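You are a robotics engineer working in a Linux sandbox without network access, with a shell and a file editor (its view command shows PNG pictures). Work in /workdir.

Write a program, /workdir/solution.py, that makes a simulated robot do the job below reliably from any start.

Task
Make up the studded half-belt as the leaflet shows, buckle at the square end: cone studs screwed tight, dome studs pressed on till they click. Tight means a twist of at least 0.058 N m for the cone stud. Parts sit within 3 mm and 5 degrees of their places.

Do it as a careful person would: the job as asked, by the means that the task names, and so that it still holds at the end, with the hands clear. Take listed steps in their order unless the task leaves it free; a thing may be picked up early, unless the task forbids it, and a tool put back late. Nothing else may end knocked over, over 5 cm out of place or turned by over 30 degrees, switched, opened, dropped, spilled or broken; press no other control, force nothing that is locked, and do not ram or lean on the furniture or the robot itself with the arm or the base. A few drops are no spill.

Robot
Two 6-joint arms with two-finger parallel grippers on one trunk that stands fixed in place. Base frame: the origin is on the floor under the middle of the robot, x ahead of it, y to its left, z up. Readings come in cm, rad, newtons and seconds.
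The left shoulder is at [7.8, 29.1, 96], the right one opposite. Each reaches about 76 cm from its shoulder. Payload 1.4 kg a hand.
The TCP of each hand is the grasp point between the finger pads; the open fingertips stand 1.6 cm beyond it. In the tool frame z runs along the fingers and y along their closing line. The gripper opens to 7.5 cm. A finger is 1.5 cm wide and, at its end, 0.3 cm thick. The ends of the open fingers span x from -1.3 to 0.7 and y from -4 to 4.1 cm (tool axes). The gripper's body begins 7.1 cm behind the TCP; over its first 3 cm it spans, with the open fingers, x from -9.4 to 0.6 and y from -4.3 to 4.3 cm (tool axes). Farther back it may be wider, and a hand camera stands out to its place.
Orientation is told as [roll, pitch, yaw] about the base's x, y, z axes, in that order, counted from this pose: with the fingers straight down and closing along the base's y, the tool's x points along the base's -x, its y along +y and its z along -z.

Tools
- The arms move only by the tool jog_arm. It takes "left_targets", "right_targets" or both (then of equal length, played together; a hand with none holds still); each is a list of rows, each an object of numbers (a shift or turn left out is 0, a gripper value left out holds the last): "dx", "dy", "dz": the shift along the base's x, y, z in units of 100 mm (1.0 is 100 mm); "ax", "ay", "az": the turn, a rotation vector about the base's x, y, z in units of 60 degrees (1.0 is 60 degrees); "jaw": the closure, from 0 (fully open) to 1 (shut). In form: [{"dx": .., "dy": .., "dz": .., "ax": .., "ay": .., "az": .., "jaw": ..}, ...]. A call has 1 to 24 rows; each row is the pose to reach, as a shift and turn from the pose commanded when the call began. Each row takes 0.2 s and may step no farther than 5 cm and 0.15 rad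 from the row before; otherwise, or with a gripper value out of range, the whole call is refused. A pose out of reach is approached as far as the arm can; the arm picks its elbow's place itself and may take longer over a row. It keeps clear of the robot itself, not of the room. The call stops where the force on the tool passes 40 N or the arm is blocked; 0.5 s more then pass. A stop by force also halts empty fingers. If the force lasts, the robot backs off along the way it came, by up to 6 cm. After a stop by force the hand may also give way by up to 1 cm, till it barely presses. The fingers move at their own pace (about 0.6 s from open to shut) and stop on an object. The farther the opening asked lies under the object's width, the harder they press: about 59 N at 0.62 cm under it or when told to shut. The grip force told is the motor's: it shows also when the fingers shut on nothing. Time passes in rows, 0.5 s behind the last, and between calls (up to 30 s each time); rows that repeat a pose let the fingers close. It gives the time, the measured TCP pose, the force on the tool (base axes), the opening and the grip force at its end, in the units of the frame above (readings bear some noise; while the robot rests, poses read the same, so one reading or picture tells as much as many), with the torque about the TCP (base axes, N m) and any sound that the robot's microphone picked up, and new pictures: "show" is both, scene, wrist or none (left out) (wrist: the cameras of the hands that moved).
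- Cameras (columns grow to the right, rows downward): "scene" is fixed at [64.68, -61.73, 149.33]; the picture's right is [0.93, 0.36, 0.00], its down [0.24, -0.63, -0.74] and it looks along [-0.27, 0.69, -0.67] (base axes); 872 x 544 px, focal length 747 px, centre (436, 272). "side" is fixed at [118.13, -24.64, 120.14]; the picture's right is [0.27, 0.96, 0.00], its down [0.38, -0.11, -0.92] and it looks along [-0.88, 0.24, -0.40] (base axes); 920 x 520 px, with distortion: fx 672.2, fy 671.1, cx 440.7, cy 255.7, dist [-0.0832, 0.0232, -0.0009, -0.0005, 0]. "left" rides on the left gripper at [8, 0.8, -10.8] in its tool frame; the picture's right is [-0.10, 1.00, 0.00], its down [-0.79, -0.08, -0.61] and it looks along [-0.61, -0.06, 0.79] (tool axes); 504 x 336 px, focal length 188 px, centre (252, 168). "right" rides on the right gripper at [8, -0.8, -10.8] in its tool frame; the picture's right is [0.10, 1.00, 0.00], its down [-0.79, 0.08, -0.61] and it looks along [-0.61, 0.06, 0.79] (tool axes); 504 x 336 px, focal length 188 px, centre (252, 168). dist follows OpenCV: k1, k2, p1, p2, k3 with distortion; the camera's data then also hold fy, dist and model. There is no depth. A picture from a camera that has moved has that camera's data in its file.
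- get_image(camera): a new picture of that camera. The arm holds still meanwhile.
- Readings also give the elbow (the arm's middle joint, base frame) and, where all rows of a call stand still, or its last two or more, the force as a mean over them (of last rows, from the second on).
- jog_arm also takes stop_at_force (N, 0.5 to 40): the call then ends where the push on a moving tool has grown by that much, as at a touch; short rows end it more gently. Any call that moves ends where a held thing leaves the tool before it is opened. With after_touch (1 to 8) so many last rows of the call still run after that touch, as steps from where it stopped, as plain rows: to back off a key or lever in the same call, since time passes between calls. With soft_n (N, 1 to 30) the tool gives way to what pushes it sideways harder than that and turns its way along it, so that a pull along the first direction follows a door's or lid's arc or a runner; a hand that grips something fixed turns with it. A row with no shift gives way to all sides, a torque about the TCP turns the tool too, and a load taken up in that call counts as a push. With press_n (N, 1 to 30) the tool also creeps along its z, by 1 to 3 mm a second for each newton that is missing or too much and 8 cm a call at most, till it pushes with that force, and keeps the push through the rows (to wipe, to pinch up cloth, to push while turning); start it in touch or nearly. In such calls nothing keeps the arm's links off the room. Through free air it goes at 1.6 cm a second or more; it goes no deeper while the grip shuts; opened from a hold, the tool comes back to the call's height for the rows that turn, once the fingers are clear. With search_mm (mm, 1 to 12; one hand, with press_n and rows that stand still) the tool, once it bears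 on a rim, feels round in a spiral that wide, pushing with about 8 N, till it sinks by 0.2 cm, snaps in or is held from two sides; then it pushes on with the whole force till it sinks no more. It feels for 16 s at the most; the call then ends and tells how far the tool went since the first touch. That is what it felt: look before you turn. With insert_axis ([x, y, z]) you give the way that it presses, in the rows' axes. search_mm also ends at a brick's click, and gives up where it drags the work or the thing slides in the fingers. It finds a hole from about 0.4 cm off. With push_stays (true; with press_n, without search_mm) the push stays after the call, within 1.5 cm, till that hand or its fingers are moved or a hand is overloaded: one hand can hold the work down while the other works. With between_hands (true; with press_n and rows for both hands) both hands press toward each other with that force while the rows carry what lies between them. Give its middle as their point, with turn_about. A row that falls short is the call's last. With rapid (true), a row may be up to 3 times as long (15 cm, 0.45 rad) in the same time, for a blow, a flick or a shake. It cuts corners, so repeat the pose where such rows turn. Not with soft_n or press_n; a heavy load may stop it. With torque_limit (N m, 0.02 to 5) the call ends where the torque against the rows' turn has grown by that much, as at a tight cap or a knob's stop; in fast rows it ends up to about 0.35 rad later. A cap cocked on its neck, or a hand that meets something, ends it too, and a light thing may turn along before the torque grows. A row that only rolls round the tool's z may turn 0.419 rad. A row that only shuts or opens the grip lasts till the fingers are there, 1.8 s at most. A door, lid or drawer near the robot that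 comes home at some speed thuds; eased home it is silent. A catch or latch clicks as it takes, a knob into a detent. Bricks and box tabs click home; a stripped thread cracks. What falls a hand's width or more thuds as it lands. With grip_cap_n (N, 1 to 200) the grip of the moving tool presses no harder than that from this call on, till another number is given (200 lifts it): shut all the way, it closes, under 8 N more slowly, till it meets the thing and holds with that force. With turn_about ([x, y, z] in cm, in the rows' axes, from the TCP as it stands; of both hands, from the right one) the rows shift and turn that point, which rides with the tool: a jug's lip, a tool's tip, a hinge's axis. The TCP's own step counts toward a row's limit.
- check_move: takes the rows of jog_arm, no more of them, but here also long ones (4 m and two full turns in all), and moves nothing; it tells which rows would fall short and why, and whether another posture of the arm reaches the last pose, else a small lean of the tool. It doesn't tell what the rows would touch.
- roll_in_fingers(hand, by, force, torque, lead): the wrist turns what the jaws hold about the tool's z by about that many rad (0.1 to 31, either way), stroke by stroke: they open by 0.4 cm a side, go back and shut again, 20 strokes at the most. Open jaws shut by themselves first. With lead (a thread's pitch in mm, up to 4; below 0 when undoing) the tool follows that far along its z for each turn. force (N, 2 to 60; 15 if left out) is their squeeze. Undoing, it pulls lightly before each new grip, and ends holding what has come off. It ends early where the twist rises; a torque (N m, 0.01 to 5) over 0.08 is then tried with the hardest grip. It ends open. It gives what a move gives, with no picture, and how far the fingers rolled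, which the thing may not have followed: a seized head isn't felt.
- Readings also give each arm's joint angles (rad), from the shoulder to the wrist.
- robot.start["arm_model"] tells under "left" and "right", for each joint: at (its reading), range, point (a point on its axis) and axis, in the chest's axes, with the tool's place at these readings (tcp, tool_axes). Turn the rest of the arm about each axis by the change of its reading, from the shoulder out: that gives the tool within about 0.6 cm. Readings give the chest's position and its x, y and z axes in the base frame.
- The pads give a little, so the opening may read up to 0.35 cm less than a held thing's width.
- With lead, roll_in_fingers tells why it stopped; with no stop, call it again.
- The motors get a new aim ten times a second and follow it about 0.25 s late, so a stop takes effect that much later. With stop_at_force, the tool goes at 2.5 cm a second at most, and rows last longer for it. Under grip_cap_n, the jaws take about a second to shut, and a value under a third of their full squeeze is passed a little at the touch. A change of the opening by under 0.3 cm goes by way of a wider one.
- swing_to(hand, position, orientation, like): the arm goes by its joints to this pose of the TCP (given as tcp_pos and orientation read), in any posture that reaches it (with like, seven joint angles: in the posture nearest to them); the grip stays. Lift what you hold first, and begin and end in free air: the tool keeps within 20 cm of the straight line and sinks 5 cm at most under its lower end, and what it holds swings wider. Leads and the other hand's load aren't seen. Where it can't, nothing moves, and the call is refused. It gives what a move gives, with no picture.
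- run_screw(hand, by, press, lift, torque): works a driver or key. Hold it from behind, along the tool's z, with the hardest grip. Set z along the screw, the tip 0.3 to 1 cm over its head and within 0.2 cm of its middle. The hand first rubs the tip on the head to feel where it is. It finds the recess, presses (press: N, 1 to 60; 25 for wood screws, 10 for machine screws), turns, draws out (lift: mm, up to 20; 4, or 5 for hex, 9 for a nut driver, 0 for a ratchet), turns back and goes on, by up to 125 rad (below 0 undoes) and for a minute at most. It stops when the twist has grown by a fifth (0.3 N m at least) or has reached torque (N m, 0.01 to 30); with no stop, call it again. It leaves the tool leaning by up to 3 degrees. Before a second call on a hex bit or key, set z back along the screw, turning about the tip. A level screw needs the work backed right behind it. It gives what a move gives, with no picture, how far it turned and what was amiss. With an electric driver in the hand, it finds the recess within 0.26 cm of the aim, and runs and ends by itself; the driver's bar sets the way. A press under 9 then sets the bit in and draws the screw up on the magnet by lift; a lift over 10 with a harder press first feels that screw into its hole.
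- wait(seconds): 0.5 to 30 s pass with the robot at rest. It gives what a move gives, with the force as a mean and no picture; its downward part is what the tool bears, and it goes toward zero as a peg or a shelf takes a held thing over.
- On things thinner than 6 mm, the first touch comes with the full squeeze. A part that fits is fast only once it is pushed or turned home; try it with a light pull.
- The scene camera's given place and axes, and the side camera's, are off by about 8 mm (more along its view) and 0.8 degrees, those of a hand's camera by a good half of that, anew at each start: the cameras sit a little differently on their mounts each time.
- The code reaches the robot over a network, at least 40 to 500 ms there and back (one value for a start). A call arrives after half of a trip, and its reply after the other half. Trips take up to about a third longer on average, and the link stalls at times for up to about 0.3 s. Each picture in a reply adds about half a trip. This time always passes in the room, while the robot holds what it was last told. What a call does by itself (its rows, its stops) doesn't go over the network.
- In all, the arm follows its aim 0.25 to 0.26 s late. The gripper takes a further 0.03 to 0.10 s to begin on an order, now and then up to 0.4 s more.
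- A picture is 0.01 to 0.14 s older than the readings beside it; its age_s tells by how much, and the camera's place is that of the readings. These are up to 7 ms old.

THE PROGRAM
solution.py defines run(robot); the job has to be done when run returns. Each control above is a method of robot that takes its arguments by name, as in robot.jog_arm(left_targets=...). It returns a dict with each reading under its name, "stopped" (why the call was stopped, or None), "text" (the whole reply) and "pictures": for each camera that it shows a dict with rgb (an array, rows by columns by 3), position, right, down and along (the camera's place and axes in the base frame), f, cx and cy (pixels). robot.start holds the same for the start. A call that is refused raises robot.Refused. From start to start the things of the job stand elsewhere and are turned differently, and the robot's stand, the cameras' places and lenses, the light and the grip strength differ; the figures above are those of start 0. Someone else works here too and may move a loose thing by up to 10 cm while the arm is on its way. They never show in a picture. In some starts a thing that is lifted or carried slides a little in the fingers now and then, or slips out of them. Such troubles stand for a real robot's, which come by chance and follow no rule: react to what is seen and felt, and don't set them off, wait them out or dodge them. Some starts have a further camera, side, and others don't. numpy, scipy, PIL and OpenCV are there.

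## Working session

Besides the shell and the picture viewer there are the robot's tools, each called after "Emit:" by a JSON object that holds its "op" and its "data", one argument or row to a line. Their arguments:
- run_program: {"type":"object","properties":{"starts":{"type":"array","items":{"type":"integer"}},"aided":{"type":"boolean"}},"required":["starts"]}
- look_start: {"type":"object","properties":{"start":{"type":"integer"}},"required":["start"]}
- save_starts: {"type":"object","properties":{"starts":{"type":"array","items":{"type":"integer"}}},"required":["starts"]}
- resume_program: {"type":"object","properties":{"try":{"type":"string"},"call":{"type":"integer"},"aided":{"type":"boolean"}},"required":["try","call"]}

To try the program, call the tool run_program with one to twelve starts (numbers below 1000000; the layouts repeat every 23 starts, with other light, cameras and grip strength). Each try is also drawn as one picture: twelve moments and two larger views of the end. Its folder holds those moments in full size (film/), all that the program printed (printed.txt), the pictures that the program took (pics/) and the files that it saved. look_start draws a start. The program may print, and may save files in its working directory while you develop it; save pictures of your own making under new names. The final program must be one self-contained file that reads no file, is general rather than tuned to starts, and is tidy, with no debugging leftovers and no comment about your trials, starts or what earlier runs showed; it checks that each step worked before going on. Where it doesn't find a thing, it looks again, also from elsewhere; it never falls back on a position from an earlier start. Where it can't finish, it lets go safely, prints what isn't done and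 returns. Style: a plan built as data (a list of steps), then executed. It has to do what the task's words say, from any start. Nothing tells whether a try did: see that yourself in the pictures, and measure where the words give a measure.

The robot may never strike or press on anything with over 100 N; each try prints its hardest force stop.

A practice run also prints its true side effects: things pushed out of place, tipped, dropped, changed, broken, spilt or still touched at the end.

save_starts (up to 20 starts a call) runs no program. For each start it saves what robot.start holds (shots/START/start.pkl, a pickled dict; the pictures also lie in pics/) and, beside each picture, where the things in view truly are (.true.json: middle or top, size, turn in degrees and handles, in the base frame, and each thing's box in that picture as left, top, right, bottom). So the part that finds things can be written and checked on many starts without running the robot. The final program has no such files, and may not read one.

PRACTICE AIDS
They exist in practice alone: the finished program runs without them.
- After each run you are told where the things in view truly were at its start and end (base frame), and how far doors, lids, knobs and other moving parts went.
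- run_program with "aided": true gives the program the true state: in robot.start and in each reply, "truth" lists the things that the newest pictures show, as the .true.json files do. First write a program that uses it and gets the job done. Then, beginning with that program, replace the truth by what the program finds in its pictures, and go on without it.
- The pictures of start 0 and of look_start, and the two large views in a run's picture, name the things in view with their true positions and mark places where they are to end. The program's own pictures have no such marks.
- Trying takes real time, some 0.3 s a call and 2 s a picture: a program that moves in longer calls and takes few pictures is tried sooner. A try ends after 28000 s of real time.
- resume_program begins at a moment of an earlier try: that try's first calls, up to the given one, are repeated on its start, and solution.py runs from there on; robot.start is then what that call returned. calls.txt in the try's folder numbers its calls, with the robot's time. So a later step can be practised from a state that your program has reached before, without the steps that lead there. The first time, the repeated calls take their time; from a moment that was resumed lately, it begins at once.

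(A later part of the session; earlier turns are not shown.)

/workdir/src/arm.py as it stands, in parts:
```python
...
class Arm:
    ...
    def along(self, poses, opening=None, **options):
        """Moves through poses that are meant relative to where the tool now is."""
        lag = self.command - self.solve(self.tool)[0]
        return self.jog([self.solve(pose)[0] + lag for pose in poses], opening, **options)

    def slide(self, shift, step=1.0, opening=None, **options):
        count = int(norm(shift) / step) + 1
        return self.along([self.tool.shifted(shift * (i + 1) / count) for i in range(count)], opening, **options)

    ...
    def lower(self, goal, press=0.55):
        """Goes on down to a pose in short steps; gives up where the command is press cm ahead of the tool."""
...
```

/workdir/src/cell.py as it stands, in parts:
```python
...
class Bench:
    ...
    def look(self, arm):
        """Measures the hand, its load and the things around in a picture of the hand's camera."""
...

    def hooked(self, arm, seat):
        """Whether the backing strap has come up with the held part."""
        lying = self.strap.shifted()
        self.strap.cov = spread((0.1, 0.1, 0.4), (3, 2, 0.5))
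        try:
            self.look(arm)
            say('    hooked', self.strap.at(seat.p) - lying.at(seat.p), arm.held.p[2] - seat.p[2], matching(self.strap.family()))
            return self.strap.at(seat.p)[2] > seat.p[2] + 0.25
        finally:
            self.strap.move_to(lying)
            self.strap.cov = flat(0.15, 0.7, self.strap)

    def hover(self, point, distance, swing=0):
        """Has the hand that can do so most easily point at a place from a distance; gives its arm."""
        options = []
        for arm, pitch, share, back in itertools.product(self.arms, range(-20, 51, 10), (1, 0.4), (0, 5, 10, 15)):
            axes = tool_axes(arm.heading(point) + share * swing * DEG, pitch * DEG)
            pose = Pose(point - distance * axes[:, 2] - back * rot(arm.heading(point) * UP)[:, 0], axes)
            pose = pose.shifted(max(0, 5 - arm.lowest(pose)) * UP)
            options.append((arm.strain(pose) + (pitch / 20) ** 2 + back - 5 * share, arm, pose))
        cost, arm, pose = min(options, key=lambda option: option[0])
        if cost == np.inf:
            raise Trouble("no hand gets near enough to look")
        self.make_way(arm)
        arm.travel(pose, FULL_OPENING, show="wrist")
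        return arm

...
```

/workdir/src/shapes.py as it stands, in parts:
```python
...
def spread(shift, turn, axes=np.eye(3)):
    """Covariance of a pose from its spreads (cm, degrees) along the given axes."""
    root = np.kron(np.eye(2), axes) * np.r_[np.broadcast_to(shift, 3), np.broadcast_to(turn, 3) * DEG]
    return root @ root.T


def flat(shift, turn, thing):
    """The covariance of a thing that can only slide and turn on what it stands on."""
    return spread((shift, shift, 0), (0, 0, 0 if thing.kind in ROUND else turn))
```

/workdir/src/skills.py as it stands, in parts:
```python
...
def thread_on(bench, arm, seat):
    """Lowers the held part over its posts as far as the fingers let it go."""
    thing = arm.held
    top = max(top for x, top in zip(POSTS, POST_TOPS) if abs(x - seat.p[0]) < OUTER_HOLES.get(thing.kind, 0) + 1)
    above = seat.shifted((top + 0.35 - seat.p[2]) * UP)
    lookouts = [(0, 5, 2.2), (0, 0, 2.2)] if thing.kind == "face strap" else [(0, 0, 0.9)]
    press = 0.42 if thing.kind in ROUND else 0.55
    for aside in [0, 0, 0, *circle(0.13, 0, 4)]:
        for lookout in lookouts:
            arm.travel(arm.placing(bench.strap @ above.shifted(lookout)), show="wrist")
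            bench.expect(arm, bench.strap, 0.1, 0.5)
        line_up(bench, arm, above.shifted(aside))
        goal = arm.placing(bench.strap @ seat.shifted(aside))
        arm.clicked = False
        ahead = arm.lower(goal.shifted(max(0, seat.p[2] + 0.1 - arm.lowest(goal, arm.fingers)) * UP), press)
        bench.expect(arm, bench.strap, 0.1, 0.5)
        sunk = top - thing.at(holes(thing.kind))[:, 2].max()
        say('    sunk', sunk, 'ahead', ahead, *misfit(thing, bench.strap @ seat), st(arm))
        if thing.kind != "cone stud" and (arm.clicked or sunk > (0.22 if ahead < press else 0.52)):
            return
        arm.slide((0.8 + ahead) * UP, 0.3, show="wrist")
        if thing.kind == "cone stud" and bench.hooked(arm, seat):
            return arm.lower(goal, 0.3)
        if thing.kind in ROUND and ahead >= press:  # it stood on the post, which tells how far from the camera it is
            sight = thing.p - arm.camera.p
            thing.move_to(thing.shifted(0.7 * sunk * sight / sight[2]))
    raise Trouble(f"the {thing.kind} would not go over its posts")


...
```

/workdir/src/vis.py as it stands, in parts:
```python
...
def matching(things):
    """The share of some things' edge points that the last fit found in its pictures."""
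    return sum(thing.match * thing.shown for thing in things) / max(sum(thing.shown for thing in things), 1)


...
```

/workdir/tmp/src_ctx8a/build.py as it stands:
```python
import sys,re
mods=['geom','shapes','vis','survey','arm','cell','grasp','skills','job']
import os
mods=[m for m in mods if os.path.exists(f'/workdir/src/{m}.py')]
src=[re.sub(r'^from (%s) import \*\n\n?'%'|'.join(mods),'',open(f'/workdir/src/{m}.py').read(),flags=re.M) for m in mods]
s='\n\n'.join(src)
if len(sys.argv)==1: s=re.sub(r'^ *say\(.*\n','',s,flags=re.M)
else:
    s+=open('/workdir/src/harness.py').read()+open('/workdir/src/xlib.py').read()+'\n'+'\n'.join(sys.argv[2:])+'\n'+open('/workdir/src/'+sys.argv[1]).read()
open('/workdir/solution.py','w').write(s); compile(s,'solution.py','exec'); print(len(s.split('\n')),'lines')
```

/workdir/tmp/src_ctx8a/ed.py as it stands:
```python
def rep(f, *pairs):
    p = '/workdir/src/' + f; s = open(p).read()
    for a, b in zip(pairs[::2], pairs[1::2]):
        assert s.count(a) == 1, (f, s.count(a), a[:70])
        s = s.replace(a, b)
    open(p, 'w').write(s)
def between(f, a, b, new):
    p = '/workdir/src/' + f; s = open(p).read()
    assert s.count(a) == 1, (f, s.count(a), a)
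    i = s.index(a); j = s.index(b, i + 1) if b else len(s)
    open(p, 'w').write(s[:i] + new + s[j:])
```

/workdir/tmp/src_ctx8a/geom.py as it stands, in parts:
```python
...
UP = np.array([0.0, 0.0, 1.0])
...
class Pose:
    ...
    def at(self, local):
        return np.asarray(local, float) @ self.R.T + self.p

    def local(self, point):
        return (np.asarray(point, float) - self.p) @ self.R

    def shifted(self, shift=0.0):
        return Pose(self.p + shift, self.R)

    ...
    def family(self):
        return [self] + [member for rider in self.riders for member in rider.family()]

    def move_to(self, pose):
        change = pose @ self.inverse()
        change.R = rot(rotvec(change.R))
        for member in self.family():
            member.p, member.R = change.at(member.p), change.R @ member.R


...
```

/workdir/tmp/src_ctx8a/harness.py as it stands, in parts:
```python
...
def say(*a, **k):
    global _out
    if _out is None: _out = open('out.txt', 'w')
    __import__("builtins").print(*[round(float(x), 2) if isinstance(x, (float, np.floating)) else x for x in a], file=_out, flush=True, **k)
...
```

Emit:
{"op": "run_program", "data": {
  "starts": [47,204,205,206,209,211,213,216,217,218,219,222],
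  "aided": true
}}

```text
start 47: the program ran to its end; ended at 3265 s after 1320 calls; force stops 2, the hardest at 40 N; side effects: none; picture: runs/046_start47/film.png
truly, at the start (base frame, cm): buckle tab middle [37.5, -5.1, 75.5], turned -38.0 degrees; ring tab middle [61.8, -25.7, 75.5], turned 142.0 degrees; filler strip middle [72.0, -3.5, 75.5], turned -46.0 degrees; face strap middle [56.8, 10.6, 75.4], turned -50.0 degrees; rosette washer middle [48.7, -9.4, 75.3], turned -41.0 degrees; rosette washer middle [52.9, -13.1, 75.3], turned -41.0 degrees; cone stud middle [38.3, -14.6, 75.0], turned -115.0 degrees; cone stud middle [50.9, -19.7, 75.0], turned -10.0 degrees; cone stud middle [41.2, -16.3, 75.0], turned -32.0 degrees; cone stud middle [49.8, -24.5, 75.0], turned -126.0 degrees; dome stud middle [43.1, -0.7, 74.6], turned 170.0 degrees; dome stud middle [46.8, -16.5, 74.6], turned -19.0 degrees; dome stud middle [55.9, -18.7, 74.6], turned 132.0 degrees; brown box lid flap middle [25.3, 23.5, 74.1], turned to 0.0 degrees (shut 90.0, open 0.0); strap rest middle [37.6, -5.2, 74.6], turned -38.0 degrees; brown box lid middle [19.4, 29.4, 74.1], turned to 0.0 degrees (shut 90.0, open 0.0)
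truly, at the end (base frame, cm): buckle tab middle [46.9, -8.7, 74.7], turned -69.0 degrees; ring tab middle [55.0, -28.6, 74.7], turned 112.0 degrees; filler strip middle [51.1, -18.9, 74.7], turned -68.0 degrees; face strap middle [51.1, -18.9, 75.2], turned -68.0 degrees; rosette washer middle [46.9, -8.5, 75.5], turned -57.0 degrees; rosette washer middle [55.2, -29.3, 75.5], turned -7.0 degrees; cone stud middle [46.8, -8.5, 76.7], turned -144.0 degrees; cone stud middle [55.2, -29.3, 76.7], turned -46.0 degrees; cone stud middle [48.4, -12.4, 76.4], turned -61.0 degrees; cone stud middle [53.6, -25.4, 76.4], turned -164.0 degrees; dome stud middle [49.7, -15.7, 76.0], turned 129.0 degrees; dome stud middle [51.0, -18.9, 76.0], turned -10.0 degrees; dome stud middle [52.3, -22.0, 76.0], turned -160.0 degrees; brown box left lid wing middle [26.9, 36.5, 74.1], turned to 0.0 degrees (shut 90.0, open 0.0); brown box left back ear middle [21.1, 43.6, 74.1], turned to 0.0 degrees (shut 90.0, open 0.0); brown box lid middle [19.4, 29.4, 74.1], turned to 0.0 degrees (shut 90.0, open 0.0)
truly, parts that move: brown box lid flap turns from 90 (shut) to 0 (open) degrees: 0 at the start, 0 to 0 on the way, 0 at the end; brown box lid turns from 90 (shut) to 0 (open) degrees: 0 at the start, 0 to 0 on the way, 0 at the end; brown box left lid wing turns from 90 (shut) to 0 (open) degrees: 0 at the start, 0 to 0 on the way, 0 at the end; brown box left back ear turns from 90 (shut) to 0 (open) degrees: 0 at the start, 0 to 0 on the way, 0 at the end

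start 204: the program ran to its end; ended at 534 s after 234 calls; force stops 0; side effects: belt cone b on the floor; picture: runs/046_start204/film.png
truly, at the start (base frame, cm): buckle tab middle [29.1, 3.2, 75.5], turned -15.0 degrees; ring tab middle [54.6, -25.2, 75.5], turned 145.0 degrees; filler strip middle [71.7, 1.7, 75.5], turned -37.0 degrees; face strap middle [55.7, 16.4, 75.4], turned -61.0 degrees; rosette washer middle [45.6, -6.4, 75.3], turned -51.0 degrees; rosette washer middle [49.2, -10.8, 75.3], turned -51.0 degrees; cone stud middle [37.9, -6.6, 75.0], turned -20.0 degrees; cone stud middle [34.6, -9.4, 75.0], turned -60.0 degrees; cone stud middle [44.0, -17.9, 75.0], turned 16.0 degrees; cone stud middle [47.2, -20.5, 75.0], turned -3.0 degrees; dome stud middle [36.4, -2.7, 74.6], turned 18.0 degrees; dome stud middle [39.9, -11.8, 74.6], turned -39.0 degrees; dome stud middle [52.1, -14.9, 74.6], turned 79.0 degrees; strap rest middle [29.2, 3.2, 74.6], turned -15.0 degrees; washer rest middle [47.4, -8.6, 74.6], turned -51.0 degrees; brown box lid flap middle [21.8, 27.0, 74.1], turned to 0.0 degrees (shut 90.0, open 0.0)
truly, at the end (base frame, cm): buckle tab middle [34.6, -1.9, 74.9], turned -48.0 degrees; ring tab middle [49.0, -18.0, 75.7], turned 132.0 degrees; filler strip middle [42.0, -10.1, 75.3], turned -48.0 degrees; face strap middle [42.0, -10.1, 75.8], turned -48.0 degrees; rosette washer middle [34.5, -1.8, 75.7], turned -39.0 degrees; rosette washer middle [49.4, -18.5, 76.5], turned 4.0 degrees; cone stud middle [33.1, -9.3, 74.5], turned 14.0 degrees; cone stud middle [13.0, -30.6, 0.5], turned 72.0 degrees; cone stud middle [45.5, -22.3, 75.0], turned 12.0 degrees; cone stud middle [51.5, -20.7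, 76.1], turned 144.0 degrees; dome stud middle [30.5, -8.2, 74.6], turned 40.0 degrees; dome stud middle [39.8, -11.9, 74.6], turned -35.0 degrees; dome stud middle [52.1, -14.9, 74.6], turned 79.0 degrees; brown box left lid wing middle [23.4, 40.0, 74.1], turned to 0.0 degrees (shut 90.0, open 0.0); brown box left back ear middle [17.6, 47.2, 74.1], turned to 0.0 degrees (shut 90.0, open 0.0); brown box lid middle [15.9, 32.9, 74.1], turned to 0.0 degrees (shut 90.0, open 0.0)
truly, parts that move: brown box lid flap turns from 90 (shut) to 0 (open) degrees: 0 at the start, 0 to 0 on the way, 0 at the end; brown box left lid wing turns from 90 (shut) to 0 (open) degrees: 0 at the start, 0 to 0 on the way, 0 at the end; brown box lid turns from 90 (shut) to 0 (open) degrees: 0 at the start, 0 to 0 on the way, 0 at the end; brown box left back ear turns from 90 (shut) to 0 (open) degrees: 0 at the start, 0 to 0 on the way, 0 at the end

start 205: the program ran to its end; ended at 591 s after 278 calls; force stops 0; side effects: none; picture: runs/046_start205/film.png
truly, at the start (base frame, cm): buckle tab middle [34.2, 8.5, 75.5], turned -42.0 degrees; ring tab middle [60.0, -20.1, 75.5], turned 132.0 degrees; filler strip middle [70.6, 3.2, 75.5], turned -44.0 degrees; face strap middle [58.9, 20.8, 75.4], turned -38.0 degrees; rosette washer middle [48.2, -1.4, 75.3], turned -40.0 degrees; rosette washer middle [52.4, -5.1, 75.3], turned -40.0 degrees; cone stud middle [42.6, 2.8, 75.0], turned 166.0 degrees; cone stud middle [40.4, -7.1, 75.0], turned 2.0 degrees; cone stud middle [46.9, -12.7, 75.0], turned -49.0 degrees; cone stud middle [51.9, -14.8, 75.0], turned 164.0 degrees; dome stud middle [39.1, -0.9, 74.6], turned 60.0 degrees; dome stud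 middle [45.6, -8.4, 74.6], turned 83.0 degrees; dome stud middle [58.2, -10.9, 74.6], turned 135.0 degrees; strap rest middle [34.3, 8.4, 74.6], turned -42.0 degrees; brown box lid flap middle [25.3, 30.5, 74.1], turned to 0.0 degrees (shut 90.0, open 0.0); washer rest middle [50.3, -3.3, 74.6], turned -40.0 degrees
truly, at the end (base frame, cm): buckle tab middle [41.3, 3.9, 75.7], turned -51.0 degrees; ring tab middle [54.9, -12.7, 76.0], turned 129.0 degrees; filler strip middle [48.4, -4.7, 75.9], turned -51.0 degrees; face strap middle [48.2, -4.7, 76.3], turned -51.0 degrees; rosette washer middle [41.1, 4.0, 76.5], turned -29.0 degrees; rosette washer middle [55.3, -13.4, 76.8], turned -2.0 degrees; cone stud middle [39.8, 1.2, 75.0], turned 172.0 degrees; cone stud middle [40.4, -7.1, 75.0], turned 2.0 degrees; cone stud middle [46.9, -12.7, 75.0], turned -49.0 degrees; cone stud middle [55.2, -13.5, 78.4], turned 159.0 degrees; dome stud middle [39.1, -0.9, 74.6], turned 60.0 degrees; dome stud middle [45.6, -8.4, 74.6], turned 83.0 degrees; dome stud middle [58.2, -10.9, 74.6], turned 135.0 degrees; brown box left lid wing middle [26.9, 43.5, 74.1], turned to 0.0 degrees (shut 90.0, open 0.0); brown box lid middle [19.4, 36.4, 74.1], turned to 0.0 degrees (shut 90.0, open 0.0); brown box lid flap middle [25.3, 30.5, 74.1], turned to 0.0 degrees (shut 90.0, open 0.0)
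truly, parts that move: brown box lid flap turns from 90 (shut) to 0 (open) degrees: 0 at the start, 0 to 0 on the way, 0 at the end; brown box left lid wing turns from 90 (shut) to 0 (open) degrees: 0 at the start, 0 to 0 on the way, 0 at the end; brown box lid turns from 90 (shut) to 0 (open) degrees: 0 at the start, 0 to 0 on the way, 0 at the end

start 206: the program ran to its end; ended at 790 s after 358 calls; force stops 0; side effects: none; picture: runs/046_start206/film.png
truly, at the start (base frame, cm): buckle tab middle [30.9, 19.6, 75.5], turned -36.0 degrees; ring tab middle [55.8, -9.3, 75.5], turned 100.0 degrees; filler strip middle [72.0, 9.2, 75.5], turned -40.0 degrees; face strap middle [55.2, 24.7, 75.4], turned -47.0 degrees; rosette washer middle [43.3, 9.3, 75.3], turned -43.0 degrees; rosette washer middle [47.4, 5.5, 75.3], turned -43.0 degrees; cone stud middle [30.8, 9.8, 75.0], turned -27.0 degrees; cone stud middle [33.0, 6.7, 75.0], turned -117.0 degrees; cone stud middle [48.8, -3.7, 75.0], turned -179.0 degrees; cone stud middle [42.0, -0.5, 75.0], turned 140.0 degrees; dome stud middle [35.7, 11.9, 74.6], turned -12.0 degrees; dome stud middle [39.7, 14.2, 74.6], turned -35.0 degrees; dome stud middle [40.7, 3.4, 74.6], turned 57.0 degrees; strap rest middle [31.0, 19.5, 74.6], turned -36.0 degrees; washer rest middle [45.4, 7.4, 74.6], turned -43.0 degrees; brown box lid flap middle [21.8, 41.2, 74.1], turned to 0.0 degrees (shut 90.0, open 0.0)
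truly, at the end (base frame, cm): buckle tab middle [36.2, 14.6, 74.7], turned -53.0 degrees; ring tab middle [49.0, -2.6, 74.7], turned 127.0 degrees; filler strip middle [42.8, 5.8, 74.7], turned -53.0 degrees; face strap middle [42.8, 5.8, 75.2], turned -53.0 degrees; rosette washer middle [36.2, 14.8, 75.5], turned -21.0 degrees; rosette washer middle [49.5, -3.2, 75.5], turned -90.0 degrees; cone stud middle [30.8, 9.8, 75.0], turned -27.0 degrees; cone stud middle [33.0, 6.7, 75.0], turned -117.0 degrees; cone stud middle [49.5, -3.2, 76.7], turned 161.0 degrees; cone stud middle [41.9, -0.6, 75.0], turned 142.0 degrees; dome stud middle [33.2, 10.3, 74.6], turned 4.0 degrees; dome stud middle [34.2, 11.5, 74.6], turned -30.0 degrees; dome stud middle [39.4, 3.1, 74.6], turned 68.0 degrees; brown box lid flap middle [21.8, 41.2, 74.1], turned to 0.0 degrees (shut 90.0, open 0.0); brown box lid middle [15.9, 47.1, 74.1], turned to 0.0 degrees (shut 90.0, open 0.0); brown box left lid wing middle [23.3, 54.2, 74.1], turned to 0.0 degrees (shut 90.0, open 0.0)
truly, parts that move: brown box lid flap turns from 90 (shut) to 0 (open) degrees: 0 at the start, 0 to 0 on the way, 0 at the end; brown box lid turns from 90 (shut) to 0 (open) degrees: 0 at the start, 0 to 0 on the way, 0 at the end; brown box left lid wing turns from 90 (shut) to 0 (open) degrees: 0 at the start, 0 to 0 on the way, 0 at the end

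start 209: the program ran to its end; ended at 494 s after 224 calls; force stops 0; side effects: none; picture: runs/046_start209/film.png
truly, at the start (base frame, cm): buckle tab middle [31.3, 5.2, 75.5], turned -34.0 degrees; ring tab middle [59.4, -22.2, 75.5], turned 130.0 degrees; filler strip middle [69.6, -2.5, 75.5], turned -38.0 degrees; face strap middle [55.2, 12.7, 75.4], turned -45.0 degrees; rosette washer middle [44.6, -4.2, 75.3], turned -44.0 degrees; rosette washer middle [48.7, -8.1, 75.3], turned -44.0 degrees; cone stud middle [38.8, -11.1, 75.0], turned -4.0 degrees; cone stud middle [37.3, -4.1, 75.0], turned -139.0 degrees; cone stud middle [52.1, -18.3, 75.0], turned -64.0 degrees; cone stud middle [51.9, -25.9, 75.0], turned -160.0 degrees; dome stud middle [42.5, -8.8, 74.6], turned -50.0 degrees; dome stud middle [44.7, -12.9, 74.6], turned 115.0 degrees; dome stud middle [50.0, -14.9, 74.6], turned -77.0 degrees; strap rest middle [31.4, 5.2, 74.6], turned -34.0 degrees; brown box lid flap middle [21.8, 27.0, 74.1], turned to 0.0 degrees (shut 90.0, open 0.0); washer rest middle [46.7, -6.1, 74.6], turned -44.0 degrees
truly, at the end (base frame, cm): buckle tab middle [36.6, -2.9, 75.3], turned -39.0 degrees; ring tab middle [53.4, -16.1, 76.1], turned 142.0 degrees; filler strip middle [45.2, -9.7, 75.7], turned -38.0 degrees; face strap middle [45.2, -9.6, 76.2], turned -38.0 degrees; rosette washer middle [36.5, -2.6, 76.1], turned -13.0 degrees; rosette washer middle [54.1, -16.4, 76.9], turned 20.0 degrees; cone stud middle [38.8, -11.1, 75.0], turned -4.0 degrees; cone stud middle [36.0, -6.2, 75.0], turned -150.0 degrees; cone stud middle [54.2, -16.2, 78.5], turned -59.0 degrees; cone stud middle [51.9, -25.9, 75.0], turned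 -160.0 degrees; dome stud middle [42.0, -9.1, 74.6], turned -50.0 degrees; dome stud middle [44.7, -12.9, 74.6], turned 115.0 degrees; dome stud middle [50.1, -14.9, 74.6], turned -77.0 degrees; brown box left lid wing middle [23.4, 40.0, 74.1], turned to 0.0 degrees (shut 90.0, open 0.0); brown box left back ear middle [17.6, 47.2, 74.1], turned to 0.0 degrees (shut 90.0, open 0.0); brown box lid middle [15.9, 32.9, 74.1], turned to 0.0 degrees (shut 90.0, open 0.0)
truly, parts that move: brown box lid flap turns from 90 (shut) to 0 (open) degrees: 0 at the start, 0 to 0 on the way, 0 at the end; brown box left lid wing turns from 90 (shut) to 0 (open) degrees: 0 at the start, 0 to 0 on the way, 0 at the end; brown box left back ear turns from 90 (shut) to 0 (open) degrees: 0 at the start, 0 to 0 on the way, 0 at the end; brown box lid turns from 90 (shut) to 0 (open) degrees: 0 at the start, 0 to 0 on the way, 0 at the end

start 211: the program ran to its end; ended at 341 s after 172 calls; force stops 0; side effects: none; picture: runs/046_start211/film.png
truly, at the start (base frame, cm): buckle tab middle [27.6, 15.6, 75.5], turned -35.0 degrees; ring tab middle [51.6, -14.1, 75.5], turned 134.0 degrees; filler strip middle [70.5, 6.7, 75.5], turned -15.0 degrees; face strap middle [55.4, 22.2, 75.4], turned -44.0 degrees; rosette washer middle [41.6, 5.3, 75.3], turned -45.0 degrees; rosette washer middle [45.6, 1.4, 75.3], turned -45.0 degrees; cone stud middle [30.8, 6.5, 75.0], turned -51.0 degrees; cone stud middle [34.3, 1.1, 75.0], turned 77.0 degrees; cone stud middle [52.3, -6.5, 75.0], turned -70.0 degrees; cone stud middle [38.8, 2.6, 75.0], turned -58.0 degrees; dome stud middle [35.9, 4.8, 74.6], turned 60.0 degrees; dome stud middle [39.6,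 -1.9, 74.6], turned -10.0 degrees; dome stud middle [50.0, -2.6, 74.6], turned 18.0 degrees; strap rest middle [27.8, 15.5, 74.6], turned -35.0 degrees; washer rest middle [43.6, 3.3, 74.6], turned -45.0 degrees; backing strap middle [49.1, 9.6, 75.6], turned -45.0 degrees
truly, at the end (base frame, cm): buckle tab middle [35.5, 6.4, 75.3], turned -41.0 degrees; ring tab middle [51.7, -7.7, 75.3], turned 139.0 degrees; filler strip middle [43.8, -0.8, 75.3], turned -41.0 degrees; face strap middle [43.7, -0.9, 75.8], turned -41.0 degrees; rosette washer middle [35.2, 6.3, 76.0], turned -12.0 degrees; rosette washer middle [52.1, -8.4, 76.0], turned -25.0 degrees; cone stud middle [30.7, 6.4, 75.0], turned -52.0 degrees; cone stud middle [34.3, 1.1, 75.0], turned 77.0 degrees; cone stud middle [51.8, -8.7, 77.6], turned -61.0 degrees; cone stud middle [37.6, 1.3, 75.0], turned -56.0 degrees; dome stud middle [34.9, 3.6, 74.6], turned 67.0 degrees; dome stud middle [39.6, -1.9, 74.6], turned -10.0 degrees; dome stud middle [50.0, -2.4, 74.6], turned 22.0 degrees; brown box lid flap middle [18.2, 37.6, 74.1], turned to 0.0 degrees (shut 90.0, open 0.0); brown box left lid wing middle [19.8, 50.6, 74.1], turned to 0.0 degrees (shut 90.0, open 0.0); brown box lid middle [12.3, 43.5, 74.1], turned to 0.0 degrees (shut 90.0, open 0.0)
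truly, parts that move: brown box lid flap turns from 90 (shut) to 0 (open) degrees: 0 at the start, 0 to 0 on the way, 0 at the end; brown box left lid wing turns from 90 (shut) to 0 (open) degrees: 0 at the start, 0 to 0 on the way, 0 at the end; brown box lid turns from 90 (shut) to 0 (open) degrees: 0 at the start, 0 to 0 on the way, 0 at the end

start 213: the program ran to its end; ended at 417 s after 206 calls; force stops 0; side effects: none; picture: runs/046_start213/film.png
truly, at the start (base frame, cm): buckle tab middle [28.5, 9.5, 75.5], turned -25.0 degrees; ring tab middle [56.5, -16.8, 75.5], turned 140.0 degrees; filler strip middle [72.7, 0.8, 75.5], turned -57.0 degrees; face strap middle [52.7, 20.8, 75.4], turned -45.0 degrees; rosette washer middle [48.1, -0.9, 75.3], turned -47.0 degrees; rosette washer middle [52.0, -5.0, 75.3], turned -47.0 degrees; cone stud middle [36.1, 3.5, 75.0], turned -51.0 degrees; cone stud middle [41.5, 2.0, 75.0], turned -36.0 degrees; cone stud middle [38.3, -4.7, 75.0], turned 61.0 degrees; cone stud middle [46.2, -12.4, 75.0], turned 15.0 degrees; dome stud middle [44.8, 3.3, 74.6], turned 152.0 degrees; dome stud middle [43.9, -4.1, 74.6], turned -51.0 degrees; dome stud middle [41.6, -8.3, 74.6], turned -50.0 degrees; strap rest middle [28.6, 9.4, 74.6], turned -25.0 degrees; brown box lid flap middle [21.8, 34.1, 74.1], turned to 0.0 degrees (shut 90.0, open 0.0); strap rest middle [52.7, 20.8, 74.6], turned -45.0 degrees
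truly, at the end (base frame, cm): buckle tab middle [32.9, 4.9, 75.4], turned -47.0 degrees; ring tab middle [47.8, -10.5, 75.4], turned 134.0 degrees; filler strip middle [40.6, -3.0, 75.4], turned -46.0 degrees; face strap middle [40.5, -3.0, 75.9], turned -46.0 degrees; rosette washer middle [32.5, 4.9, 76.1], turned -19.0 degrees; rosette washer middle [48.1, -11.2, 76.1], turned -35.0 degrees; cone stud middle [33.1, 1.1, 75.0], turned -32.0 degrees; cone stud middle [35.5, -1.3, 75.0], turned -72.0 degrees; cone stud middle [38.3, -4.7, 75.0], turned 61.0 degrees; cone stud middle [47.7, -11.6, 77.7], turned 5.0 degrees; dome stud middle [36.6, -2.4, 74.6], turned 149.0 degrees; dome stud middle [44.0, -4.0, 74.6], turned -50.0 degrees; dome stud middle [41.6, -8.3, 74.6], turned -50.0 degrees; brown box lid flap middle [21.8, 34.1, 74.1], turned to 0.0 degrees (shut 90.0, open 0.0); brown box left lid wing middle [23.3, 47.1, 74.1], turned to 0.0 degrees (shut 90.0, open 0.0); brown box lid middle [15.9, 40.0, 74.1], turned to 0.0 degrees (shut 90.0, open 0.0)
truly, parts that move: brown box lid flap turns from 90 (shut) to 0 (open) degrees: 0 at the start, 0 to 0 on the way, 0 at the end; brown box left lid wing turns from 90 (shut) to 0 (open) degrees: 0 at the start, 0 to 0 on the way, 0 at the end; brown box lid turns from 90 (shut) to 0 (open) degrees: 0 at the start, 0 to 0 on the way, 0 at the end

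start 216: the program ran to its end; ended at 633 s after 320 calls; force stops 0; side effects: belt cone a on the floor; picture: runs/046_start216/film.png
truly, at the start (base frame, cm): buckle tab middle [28.2, 4.1, 75.5], turned -38.0 degrees; ring tab middle [53.7, -21.8, 75.5], turned 133.0 degrees; filler strip middle [65.1, 0.5, 75.5], turned -41.0 degrees; face strap middle [50.6, 15.6, 75.4], turned -39.0 degrees; rosette washer middle [45.3, -5.7, 75.3], turned -45.0 degrees; rosette washer middle [49.3, -9.7, 75.3], turned -45.0 degrees; cone stud middle [35.8, -0.2, 75.0], turned 135.0 degrees; cone stud middle [40.9, -9.7, 75.0], turned -85.0 degrees; cone stud middle [33.7, -6.7, 75.0], turned -26.0 degrees; cone stud middle [46.1, -17.8, 75.0], turned 77.0 degrees; dome stud middle [39.1, 1.0, 74.6], turned 128.0 degrees; dome stud middle [39.2, -4.2, 74.6], turned -34.0 degrees; dome stud middle [40.4, -15.0, 74.6], turned -67.0 degrees; strap rest middle [28.3, 4.0, 74.6], turned -38.0 degrees; washer rest middle [47.3, -7.7, 74.6], turned -45.0 degrees; strap rest middle [53.7, -21.8, 74.6], turned -47.0 degrees
truly, at the end (base frame, cm): buckle tab middle [28.4, -5.2, 75.9], turned -29.0 degrees; ring tab middle [47.2, -15.5, 75.9], turned 152.0 degrees; filler strip middle [38.0, -10.6, 75.9], turned -29.0 degrees; face strap middle [38.0, -10.6, 76.4], turned -29.0 degrees; rosette washer middle [28.2, -5.2, 76.7], turned -15.0 degrees; rosette washer middle [47.9, -15.9, 76.7], turned 29.0 degrees; cone stud middle [23.5, -2.7, 0.7], turned 9.0 degrees; cone stud middle [37.1, -13.8, 74.5], turned 24.0 degrees; cone stud middle [31.5, -10.2, 75.0], turned -16.0 degrees; cone stud middle [48.3, -17.0, 78.1], turned 79.0 degrees;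 dome stud middle [-2.9, -19.2, 5.2], turned 77.0 degrees; dome stud middle [33.9, -8.9, 74.6], turned -25.0 degrees; dome stud middle [40.4, -15.0, 74.6], turned -67.0 degrees; brown box left lid wing middle [23.4, 40.0, 74.1], turned to 0.0 degrees (shut 90.0, open 0.0); brown box left back ear middle [17.6, 47.2, 74.1], turned to 0.0 degrees (shut 90.0, open 0.0); brown box lid middle [15.9, 32.9, 74.1], turned to 0.0 degrees (shut 90.0, open 0.0)
truly, parts that move: brown box left lid wing turns from 90 (shut) to 0 (open) degrees: 0 at the start, 0 to 0 on the way, 0 at the end; brown box left back ear turns from 90 (shut) to 0 (open) degrees: 0 at the start, 0 to 0 on the way, 0 at the end; brown box lid turns from 90 (shut) to 0 (open) degrees: 0 at the start, 0 to 0 on the way, 0 at the end; brown box lid flap turns from 90 (shut) to 0 (open) degrees: 0 at the start, 0 to 0 on the way, 0 at the end

start 217: the program ran to its end; ended at 828 s after 335 calls; force stops 0; side effects: none; picture: runs/046_start217/film.png
truly, at the start (base frame, cm): buckle tab middle [21.8, 8.8, 75.5], turned -51.0 degrees; ring tab middle [50.2, -13.8, 75.5], turned 145.0 degrees; filler strip middle [65.5, 1.8, 75.5], turned -68.0 degrees; face strap middle [47.9, 20.3, 75.4], turned -37.0 degrees; rosette washer middle [38.1, 1.8, 75.3], turned -45.0 degrees; rosette washer middle [42.1, -2.2, 75.3], turned -45.0 degrees; cone stud middle [33.8, 5.0, 75.0], turned 158.0 degrees; cone stud middle [41.2, -7.7, 75.0], turned -65.0 degrees; cone stud middle [39.4, -12.5, 75.0], turned 46.0 degrees; cone stud middle [34.3, -8.9, 75.0], turned -144.0 degrees; dome stud middle [29.4, -4.0, 74.6], turned 105.0 degrees; dome stud middle [35.4, -5.4, 74.6],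 turned -43.0 degrees; dome stud middle [46.3, -4.9, 74.6], turned 80.0 degrees; washer rest middle [40.1, -0.2, 74.6], turned -45.0 degrees; strap rest middle [50.1, -13.7, 74.6], turned -35.0 degrees; strap rest middle [47.9, 20.3, 74.6], turned -37.0 degrees
truly, at the end (base frame, cm): buckle tab middle [27.2, 1.0, 76.3], turned -46.0 degrees; ring tab middle [42.6, -13.9, 75.4], turned 136.0 degrees; filler strip middle [35.1, -6.7, 75.8], turned -44.0 degrees; face strap middle [35.1, -6.7, 76.3], turned -44.0 degrees; rosette washer middle [27.0, 1.1, 77.1], turned -31.0 degrees; rosette washer middle [43.2, -14.5, 76.1], turned 115.0 degrees; cone stud middle [25.9, -2.1, 75.0], turned 152.0 degrees; cone stud middle [43.1, -14.6, 77.3], turned -80.0 degrees; cone stud middle [40.1, -11.7, 77.6], turned 52.0 degrees; cone stud middle [33.8, -9.6, 75.0], turned -145.0 degrees; dome stud middle [29.4, -4.0, 74.6], turned 105.0 degrees; dome stud middle [35.5, -5.3, 74.6], turned -43.0 degrees; dome stud middle [46.3, -4.9, 74.6], turned 80.0 degrees; brown box left lid wing middle [16.3, 47.1, 74.1], turned to 0.0 degrees (shut 90.0, open 0.0); brown box lid flap middle [14.7, 34.1, 74.1], turned to 0.0 degrees (shut 90.0, open 0.0); brown box lid middle [8.8, 40.0, 74.1], turned to 0.0 degrees (shut 90.0, open 0.0)
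truly, parts that move: brown box left lid wing turns from 90 (shut) to 0 (open) degrees: 0 at the start, 0 to 0 on the way, 0 at the end; brown box lid flap turns from 90 (shut) to 0 (open) degrees: 0 at the start, 0 to 0 on the way, 0 at the end; brown box lid turns from 90 (shut) to 0 (open) degrees: 0 at the start, 0 to 0 on the way, 0 at the end

start 218: the program ran to its end; ended at 432 s after 216 calls; force stops 0; side effects: belt cone a on the floor; belt cone b on the floor; belt cone d on the floor; belt dome a on the floor; picture: runs/046_start218/film.png
truly, at the start (base frame, cm): buckle tab middle [28.0, 13.7, 75.5], turned -63.0 degrees; ring tab middle [56.1, -15.8, 75.5], turned 136.0 degrees; filler strip middle [66.6, 6.6, 75.5], turned -53.0 degrees; face strap middle [50.8, 23.4, 75.4], turned -42.0 degrees; rosette washer middle [45.4, 1.6, 75.3], turned -42.0 degrees; rosette washer middle [49.6, -2.2, 75.3], turned -42.0 degrees; cone stud middle [34.3, 2.0, 75.0], turned 112.0 degrees; cone stud middle [38.5, -3.1, 75.0], turned -84.0 degrees; cone stud middle [44.2, -11.8, 75.0], turned -113.0 degrees; cone stud middle [41.2, -8.2, 75.0], turned -11.0 degrees; dome stud middle [35.7, 8.0, 74.6], turned -61.0 degrees; dome stud middle [41.0, 0.5, 74.6], turned -36.0 degrees; dome stud middle [43.6, -3.8, 74.6], turned -39.0 degrees; strap rest middle [28.1, 13.6, 74.6], turned -63.0 degrees; brown box lid flap middle [21.8, 34.1, 74.1], turned to 0.0 degrees (shut 90.0, open 0.0); washer rest middle [47.5, -0.3, 74.6], turned -42.0 degrees
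truly, at the end (base frame, cm): buckle tab middle [24.6, -0.9, 74.7], turned -28.0 degrees; ring tab middle [43.7, -10.9, 74.7], turned 152.0 degrees; filler strip middle [34.4, -6.0, 74.7], turned -28.0 degrees; face strap middle [34.4, -6.1, 75.2], turned -28.0 degrees; rosette washer middle [24.4, -0.9, 75.5], turned 3.0 degrees; rosette washer middle [44.3, -11.3, 75.5], turned -7.0 degrees; cone stud middle [47.9, -33.6, 0.7], turned -67.0 degrees; cone stud middle [32.4, -31.6, 0.7], turned -99.0 degrees; cone stud middle [44.3, -11.3, 77.1], turned -137.0 degrees; cone stud middle [-3.4, -79.6, 0.5], turned 144.0 degrees; dome stud middle [43.8, -8.0, 0.7], turned -127.0 degrees; dome stud middle [18.4, 13.0, 5.4], turned 82.0 degrees; dome stud middle [43.6, -3.8, 74.6], turned -39.0 degrees; brown box lid flap middle [21.8, 34.1, 74.1], turned to 0.0 degrees (shut 90.0, open 0.0); brown box left lid wing middle [23.3, 47.1, 74.1], turned to 0.0 degrees (shut 90.0, open 0.0); brown box lid middle [15.9, 40.0, 74.1], turned to 0.0 degrees (shut 90.0, open 0.0)
truly, parts that move: brown box lid flap turns from 90 (shut) to 0 (open) degrees: 0 at the start, 0 to 0 on the way, 0 at the end; brown box left lid wing turns from 90 (shut) to 0 (open) degrees: 0 at the start, 0 to 0 on the way, 0 at the end; brown box lid turns from 90 (shut) to 0 (open) degrees: 0 at the start, 0 to 0 on the way, 0 at the end

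start 219: the program ran to its end; ended at 1142 s after 466 calls; force stops 0; side effects: none; picture: runs/046_start219/film.png
truly, at the start (base frame, cm): buckle tab middle [40.4, 16.0, 75.5], turned -96.0 degrees; ring tab middle [39.8, -22.5, 75.5], turned 81.0 degrees; filler strip middle [62.7, -12.8, 75.5], turned -101.0 degrees; face strap middle [61.6, 13.0, 75.4], turned -90.0 degrees; rosette washer middle [43.2, -0.7, 75.3], turned -90.0 degrees; rosette washer middle [43.2, -6.3, 75.3], turned -90.0 degrees; cone stud middle [34.8, 2.0, 75.0], turned -144.0 degrees; cone stud middle [38.3, -10.7, 75.0], turned -121.0 degrees; cone stud middle [35.1, -3.1, 75.0], turned 25.0 degrees; cone stud middle [32.8, -17.2, 75.0], turned -2.0 degrees; dome stud middle [39.5, 5.3, 74.6], turned 173.0 degrees; dome stud middle [38.5, -2.0, 74.6], turned -106.0 degrees; dome stud middle [39.4, -5.7, 74.6], turned -100.0 degrees; strap rest middle [40.4, 15.8, 74.6], turned -96.0 degrees; washer rest middle [43.2, -3.5, 74.6], turned -90.0 degrees; strap rest middle [39.8, -22.4, 74.6], turned -99.0 degrees
truly, at the end (base frame, cm): buckle tab middle [35.1, 6.2, 75.3], turned -89.0 degrees; ring tab middle [35.2, -15.2, 75.3], turned 90.0 degrees; filler strip middle [35.2, -4.8, 75.3], turned -89.0 degrees; face strap middle [35.0, -4.7, 75.7], turned -89.0 degrees; rosette washer middle [34.8, 6.4, 76.0], turned -32.0 degrees; rosette washer middle [35.0, -16.0, 76.0], turned -83.0 degrees; cone stud middle [34.5, 2.2, 77.3], turned -155.0 degrees; cone stud middle [34.6, -16.0, 77.1], turned -154.0 degrees; cone stud middle [34.7, -11.8, 76.9], turned -23.0 degrees; cone stud middle [31.7, -17.3, 75.0], turned 0.0 degrees; dome stud middle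 [39.5, 5.3, 74.6], turned 173.0 degrees; dome stud middle [38.6, -2.0, 74.6], turned -106.0 degrees; dome stud middle [39.4, -5.7, 74.6], turned -100.0 degrees; brown box right lid wing middle [39.2, 46.8, 74.1], turned to 0.0 degrees (shut 90.0, open 0.0); brown box right back ear middle [38.2, 55.9, 74.1], turned to 0.0 degrees (shut 90.0, open 0.0); brown box lid flap middle [49.5, 38.7, 74.1], turned to 0.0 degrees (shut 90.0, open 0.0)
truly, parts that move: brown box right lid wing turns from 90 (shut) to 0 (open) degrees: 0 at the start, 0 to 0 on the way, 0 at the end; brown box right back ear turns from 90 (shut) to 0 (open) degrees: 0 at the start, 0 to 0 on the way, 0 at the end; brown box lid flap turns from 90 (shut) to 0 (open) degrees: 0 at the start, 0 to 0 on the way, 0 at the end

start 222: the program ran to its end; ended at 1309 s after 455 calls; force stops 3, the hardest at 43 N; side effects: none; picture: runs/046_start222/film.png
truly, at the start (base frame, cm): buckle tab middle [27.7, 13.8, 75.5], turned -78.0 degrees; ring tab middle [55.4, -15.8, 75.5], turned 135.0 degrees; filler strip middle [71.9, 3.6, 75.5], turned -37.0 degrees; face strap middle [50.8, 24.1, 75.4], turned -45.0 degrees; rosette washer middle [46.5, 0.4, 75.3], turned -49.0 degrees; rosette washer middle [50.2, -3.9, 75.3], turned -49.0 degrees; cone stud middle [35.9, 1.0, 75.0], turned 110.0 degrees; cone stud middle [39.1, -4.0, 75.0], turned -50.0 degrees; cone stud middle [45.8, -8.7, 75.0], turned -92.0 degrees; cone stud middle [60.6, -13.2, 75.0], turned 35.0 degrees; dome stud middle [39.9, 4.2, 74.6], turned -36.0 degrees; dome stud middle [42.8, -5.6, 74.6], turned -76.0 degrees; dome stud middle [50.0, -9.6, 74.6], turned 141.0 degrees; strap rest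 middle [27.7, 13.7, 74.6], turned -78.0 degrees; washer rest middle [48.3, -1.8, 74.6], turned -49.0 degrees; backing strap middle [52.7, 6.0, 75.6], turned -45.0 degrees
truly, at the end (base frame, cm): buckle tab middle [37.2, -7.0, 75.9], turned 18.0 degrees; ring tab middle [57.5, -0.3, 75.9], turned -162.0 degrees; filler strip middle [47.6, -3.6, 75.9], turned 18.0 degrees; face strap middle [47.6, -3.6, 76.4], turned 18.0 degrees; rosette washer middle [37.0, -7.0, 76.7], turned 45.0 degrees; rosette washer middle [58.3, 0.0, 76.7], turned 26.0 degrees; cone stud middle [35.9, 1.0, 75.0], turned 110.0 degrees; cone stud middle [41.0, -5.7, 78.0], turned -71.0 degrees; cone stud middle [54.3, -1.4, 77.5], turned -56.0 degrees; cone stud middle [58.3, -0.1, 77.8], turned 99.0 degrees; dome stud middle [39.9, 4.2, 74.6], turned -36.0 degrees; dome stud middle [43.2, -6.0, 74.6], turned -77.0 degrees; dome stud middle [50.0, -9.6, 74.6], turned 141.0 degrees; brown box lid flap middle [21.8, 34.1, 74.1], turned to 0.0 degrees (shut 90.0, open 0.0); brown box left lid wing middle [23.4, 47.1, 74.1], turned to 0.0 degrees (shut 90.0, open 0.0); brown box lid middle [15.9, 40.0, 74.1], turned to 0.0 degrees (shut 90.0, open 0.0)
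truly, parts that move: brown box lid flap turns from 90 (shut) to 0 (open) degrees: 0 at the start, 0 to 0 on the way, 0 at the end; brown box left lid wing turns from 90 (shut) to 0 (open) degrees: 0 at the start, 0 to 0 on the way, 0 at the end; brown box lid turns from 90 (shut) to 0 (open) degrees: 0 at the start, 0 to 0 on the way, 0 at the end
```

```bash
cd /workdir; for s in 211 213 209 218; do echo "-- $s"; grep -n -A9 -m1 "== cone" runs/046_start$s/out.txt >/dev/null; awk '/== cone/{f=1} f' runs/046_start$s/out.txt | awk '/sunk/{g=1} g' | head -8 | sed 's/  */ /g' | cut -c1-190; done; grep -h hooked runs/046_*/out.txt | sed 's/  */ /g' | head -40
```

```text
-- 211
 sunk 0.37 ahead 0.5 [ 0.05 -0.01 0.42] [ 0.05 -0.01 0.42] #136 F[ 1.6 -0.5 10. ] T[ 0.07 0.08 -0.01] w1.29 g22.6
 look#137 l [-0.12 0.05 -0.31] 0.3 M0.96 held [-0. -0. -0.] [-0. 0. 0.] m=0.73 [true-est [-0.13 -0.01 0.04] foot 2.5 tilt 0 yaw -68.0]
 hooked [-0.12 -0.03 0.03] 0.44 0.9
 look#138 l [0.01 0.02 0.12] 0.1 M0.74 held [0. 0. 0.] [ 0.02 -0. -0.01] m=0.68 [true-est [ 0.3 0.09 -0.13] foot 3.7 tilt 2 yaw -66.0] backing strap:0.2 rosette washer:0.0
!! Trouble: the backing strap is not where it should be
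 look#139 l [-0.01 0.02 0.08] 0.1 M0.56 held [-0. 0. -0.] [ 0.01 0.01 -0.01] m=0.47 [true-est [ 0.39 0.05 -0.14] foot 2.6 tilt 6 yaw -67.0] backing strap:0.0 face strap:0.0 rosette washer:0.
 look#145 l [-0.03 -0.21 -0.11] 0.3 M0.53 backing strap:0.0 face strap:0.0 rosette washer:0.0 dome stud:0.0 cone stud:0.1
== cone stud 11.2 #149 t=None real=320
-- 213
 sunk 0.37 ahead 0.46 [0.01 0.03 0.42] [0.01 0.03 0.42] #189 F[-9.2 -4.3 6. ] T[-0.04 0.01 -0.02] w1.22 g21.1
 look#190 r [ 0.14 -0.12 -0.27] 0.2 M0.78 held [-0. 0. -0.] [ 0. 0. -0.] m=0.67 [true-est [-0.26 -0.13 0.04] foot 2.5 tilt 0 yaw 7.0]
 hooked [-0.02 -0.23 0. ] 0.44 0.81
 look#191 r [-0.16 -0.06 0.11] 0.6 M0.47 held [ 0. -0. 0.] [-0. -0.01 0. ] m=0.46 [true-est [ 0.02 0.59 -0.19] foot 3.6 tilt 2 yaw 8.0] backing strap:0.2 rosette washer:0.2
!! Trouble: the backing strap is not where it should be
!! Trouble: the backing strap is not to be seen
!! Trouble: the backing strap is not to be seen
!! Trouble: the backing strap is not to be seen
-- 209
 sunk 0.33 ahead 0.54 [ 0.02 -0.01 0.46] [ 0.02 -0.01 0.46] #154 F[-3.9 -2. 8.5] T[-0.02 0.09 -0.02] w1.27 g21.2
 look#155 r [-0.04 -0.07 -0.32] 0.3 M0.89 held [-0. -0. -0.] [-0.03 -0.01 0.01] m=0.79 [true-est [-0.12 -0.01 0.1 ] foot 2.6 tilt 0 yaw -61.0]
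 hooked [-0.01 -0.12 0.14] 0.58 0.83
!! Trouble: the hand's camera does not show what it should
== cone stud 11.2 #167 t=None real=394
 look#168 r [0.02 0.01 0.14] 0.1 M0.73 rosette washer:0.1 cone stud:0.2
 look#169 r [ 0.02 -0.02 -0.04] 0.1 M0.74 rosette washer:0.1
 examined [np.float64(0.61), np.float64(0.2)] [ 12.03 -10.7 2.66] 3.43 [true-est [-0.07 -0.58 0.75] foot 3.4 tilt 3 yaw -63.0]
-- 218
 sunk -0.02 ahead 0.5 [0.09 0.32 0.81] [0.09 0.32 0.81] #140 F[-10.4 -4.7 4.6] T[-0.03 -0.03 -0.01] w1.29 g24.1
 look#141 r [-0.02 -0.06 -0.26] 0.3 M0.76 held [0. 0. 0.] [ 0. -0.01 -0. ] m=0.84 [true-est [-0.11 0.02 -0.03] foot 3.0 tilt 2 yaw -114.0]
 hooked [-0.03 -0.04 0.04] 1.01 0.78
 look#142 r [0.11 0.02 0.12] 0.3 M0.78 held [0. 0. 0.] [ 0.01 -0.01 -0. ] m=0.88 [true-est [-0.13 -0.05 0.1 ] foot 4.2 tilt 2 yaw -114.0]
 look#144 r [-0.09 0. 0.01] 0.2 M0.75 held [-0. 0. -0.] [ 0. -0. -0.] m=0.83 [true-est [-0.14 -0.03 0.05] foot 3.1 tilt 2 yaw -114.0]
 look#146 r [-0.01 -0.06 -0.09] 0.1 M0.74 held [ 0. -0. 0.] [-0.01 -0.01 0. ] m=0.78 [true-est [-0.1 0.03 0. ] foot 3.0 tilt 2 yaw -114.0]
 look#150 r [0.04 0.1 0.18] 0.2 M0.75 held [-0. 0. -0.] [ 0. 0.02 -0. ] m=0.65 [true-est [-0.1 0.04 -0.01] foot 2.8 tilt 2 yaw -115.0]
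 sunk -0.0 ahead 0.52 [0.14 0.42 0.79] [0.14 0.42 0.79] #150 F[0.8 0.2 5.1] T[-0.02 0.05 0.04] w1.29 g23.6
 hooked [-0.04 -0.16 0.12] 0.51 0.79
 hooked [-0.01 -0.09 0.05] 0.49 0.76
 hooked [-0.05 -0.05 0.05] 0.45 0.71
 hooked [-0.01 -0.12 0.14] 0.58 0.83
 hooked [-0.12 -0.03 0.03] 0.44 0.9
 hooked [-0.02 -0.23 0. ] 0.44 0.81
 hooked [-0.02 -0.14 0.13] 0.58 0.79
 hooked [-0.09 0.16 0.63] 0.92 0.79
 hooked [-0.05 -0.13 0.26] 0.72 0.87
 hooked [-0.04 -0.13 0.15] 0.54 0.87
 hooked [-0.03 -0.04 0.04] 1.01 0.78
 hooked [-0.04 -0.05 0.03] 1.13 0.78
 hooked [-0.03 -0.25 0.1 ] 0.55 0.79
 hooked [-0.07 -0.2 0.06] 0.5 0.88
 hooked [-0.01 -0.07 0.13] 1.02 0.84
 hooked [-0.04 -0.05 0.34] 0.72 0.82
 hooked [-0.04 -0.05 0.09] 1.15 0.83
 hooked [-0.05 -0.02 0.32] 0.74 0.82
 hooked [-0.03 -0.03 0.22] 0.65 0.86
 hooked [-0.1 -0.18 0.13] 0.54 0.79
 hooked [-0.06 -0.23 0.26] 0.7 0.72
 hooked [0.02 0. 0.22] 0.7 0.77
 hooked [ 0.16 -0.09 0.26] 1.03 0.53
 hooked [-0.01 -0.24 0.09] 0.54 0.9
 hooked [-0.01 0.09 -0.07] 0.65 0.83
 hooked [0. 0.07 0.21] 0.62 0.8
 hooked [ 0.19 0.29 -0.24] 0.57 0.91
 hooked [ 0.2 0.08 -0.23] 0.68 0.9
 hooked [ 0.09 0.2 -0.1 ] 0.5 0.9
 hooked [ 0.11 0.22 -0.18] 1.08 0.91
 hooked [ 0.12 0.23 -0.1 ] 0.44 0.9
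 hooked [ 0.11 0.19 -0.16] 0.98 0.9
 hooked [ 0.06 0.18 -0.01] 0.54 0.89
 hooked [-0. -0.07 0.14] 0.38 0.88
```

```bash
cd /workdir/src; python - <<'P'
from ed import *
between('cell.py','    def hooked(','    def hover(','''    def hooked(self, arm):
        """Pulls the held part up by degrees; tells whether the backing strap comes along."""
        lying, start = self.strap.shifted(), arm.held.p
        arm.slide(1.1 * UP, 0.3)
        try:
            for _ in range(8):
                arm.slide(0.4 * UP, 0.3, show="wrist")
                self.strap.cov = spread((0.15, 0.15, 0.3), (2, 1.5, 0.5))
                self.look(arm)
                upward = np.cross(start - arm.camera.p, np.cross(UP, start - arm.camera.p))
                parted = (arm.held.p - self.strap.at(lying.local(start))) @ upward / upward[2]
                risen = arm.held.p[2] - start[2]
                say('    hooked', risen, parted, matching(self.strap.family()))
                if risen > 0.8 or (risen > 0.3 and parted < 0.35 * risen):
                    break
            return parted < 0.5 * risen
        finally:
            self.strap.move_to(lying)
            self.strap.cov = flat(0.2, 1, self.strap)

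''')
rep('skills.py','''        arm.slide((0.8 + ahead) * UP, 0.3, show="wrist")
        if thing.kind == "cone stud" and bench.hooked(arm, seat):
            return arm.lower(goal, 0.3)
''','''        if thing.kind == "cone stud" and bench.hooked(arm):
            return arm.lower(goal, 0.3)
        arm.slide((0.6 + ahead) * UP, 0.3)
''')
P
ls ../runs/046_start2{11,13,18,19}/ck | tr '\n' ' '; grep -h -m1 "== cone" ../runs/046_start2{11,13,18,19}/out.txt; python build.py xw.py "CK=('043_start204',377)" "STEPS=[9]"
```

```text
../runs/046_start211/ck: 103.pkl 11.pkl 119.pkl 149.pkl 152.pkl 156.pkl 160.pkl 164.pkl 169.pkl 29.pkl 51.pkl 71.pkl 88.pkl  ../runs/046_start213/ck: 10.pkl 105.pkl 124.pkl 142.pkl 162.pkl 31.pkl 62.pkl 85.pkl  ../runs/046_start218/ck: 10.pkl 102.pkl 124.pkl 179.pkl 28.pkl 43.pkl 70.pkl 86.pkl  ../runs/046_start219/ck: 11.pkl 124.pkl 139.pkl 158.pkl 244.pkl 29.pkl 338.pkl 369.pkl 395.pkl 413.pkl 418.pkl 452.pkl 461.pkl 47.pkl 67.pkl 78.pkl == cone stud 11.2 #119 t=209.8 real=226
== cone stud 11.2 #162 t=301.7 real=318
== cone stud 11.2 #124 t=232.2 real=244
== cone stud 11.2 #158 t=365.4 real=341
1865 lines
```

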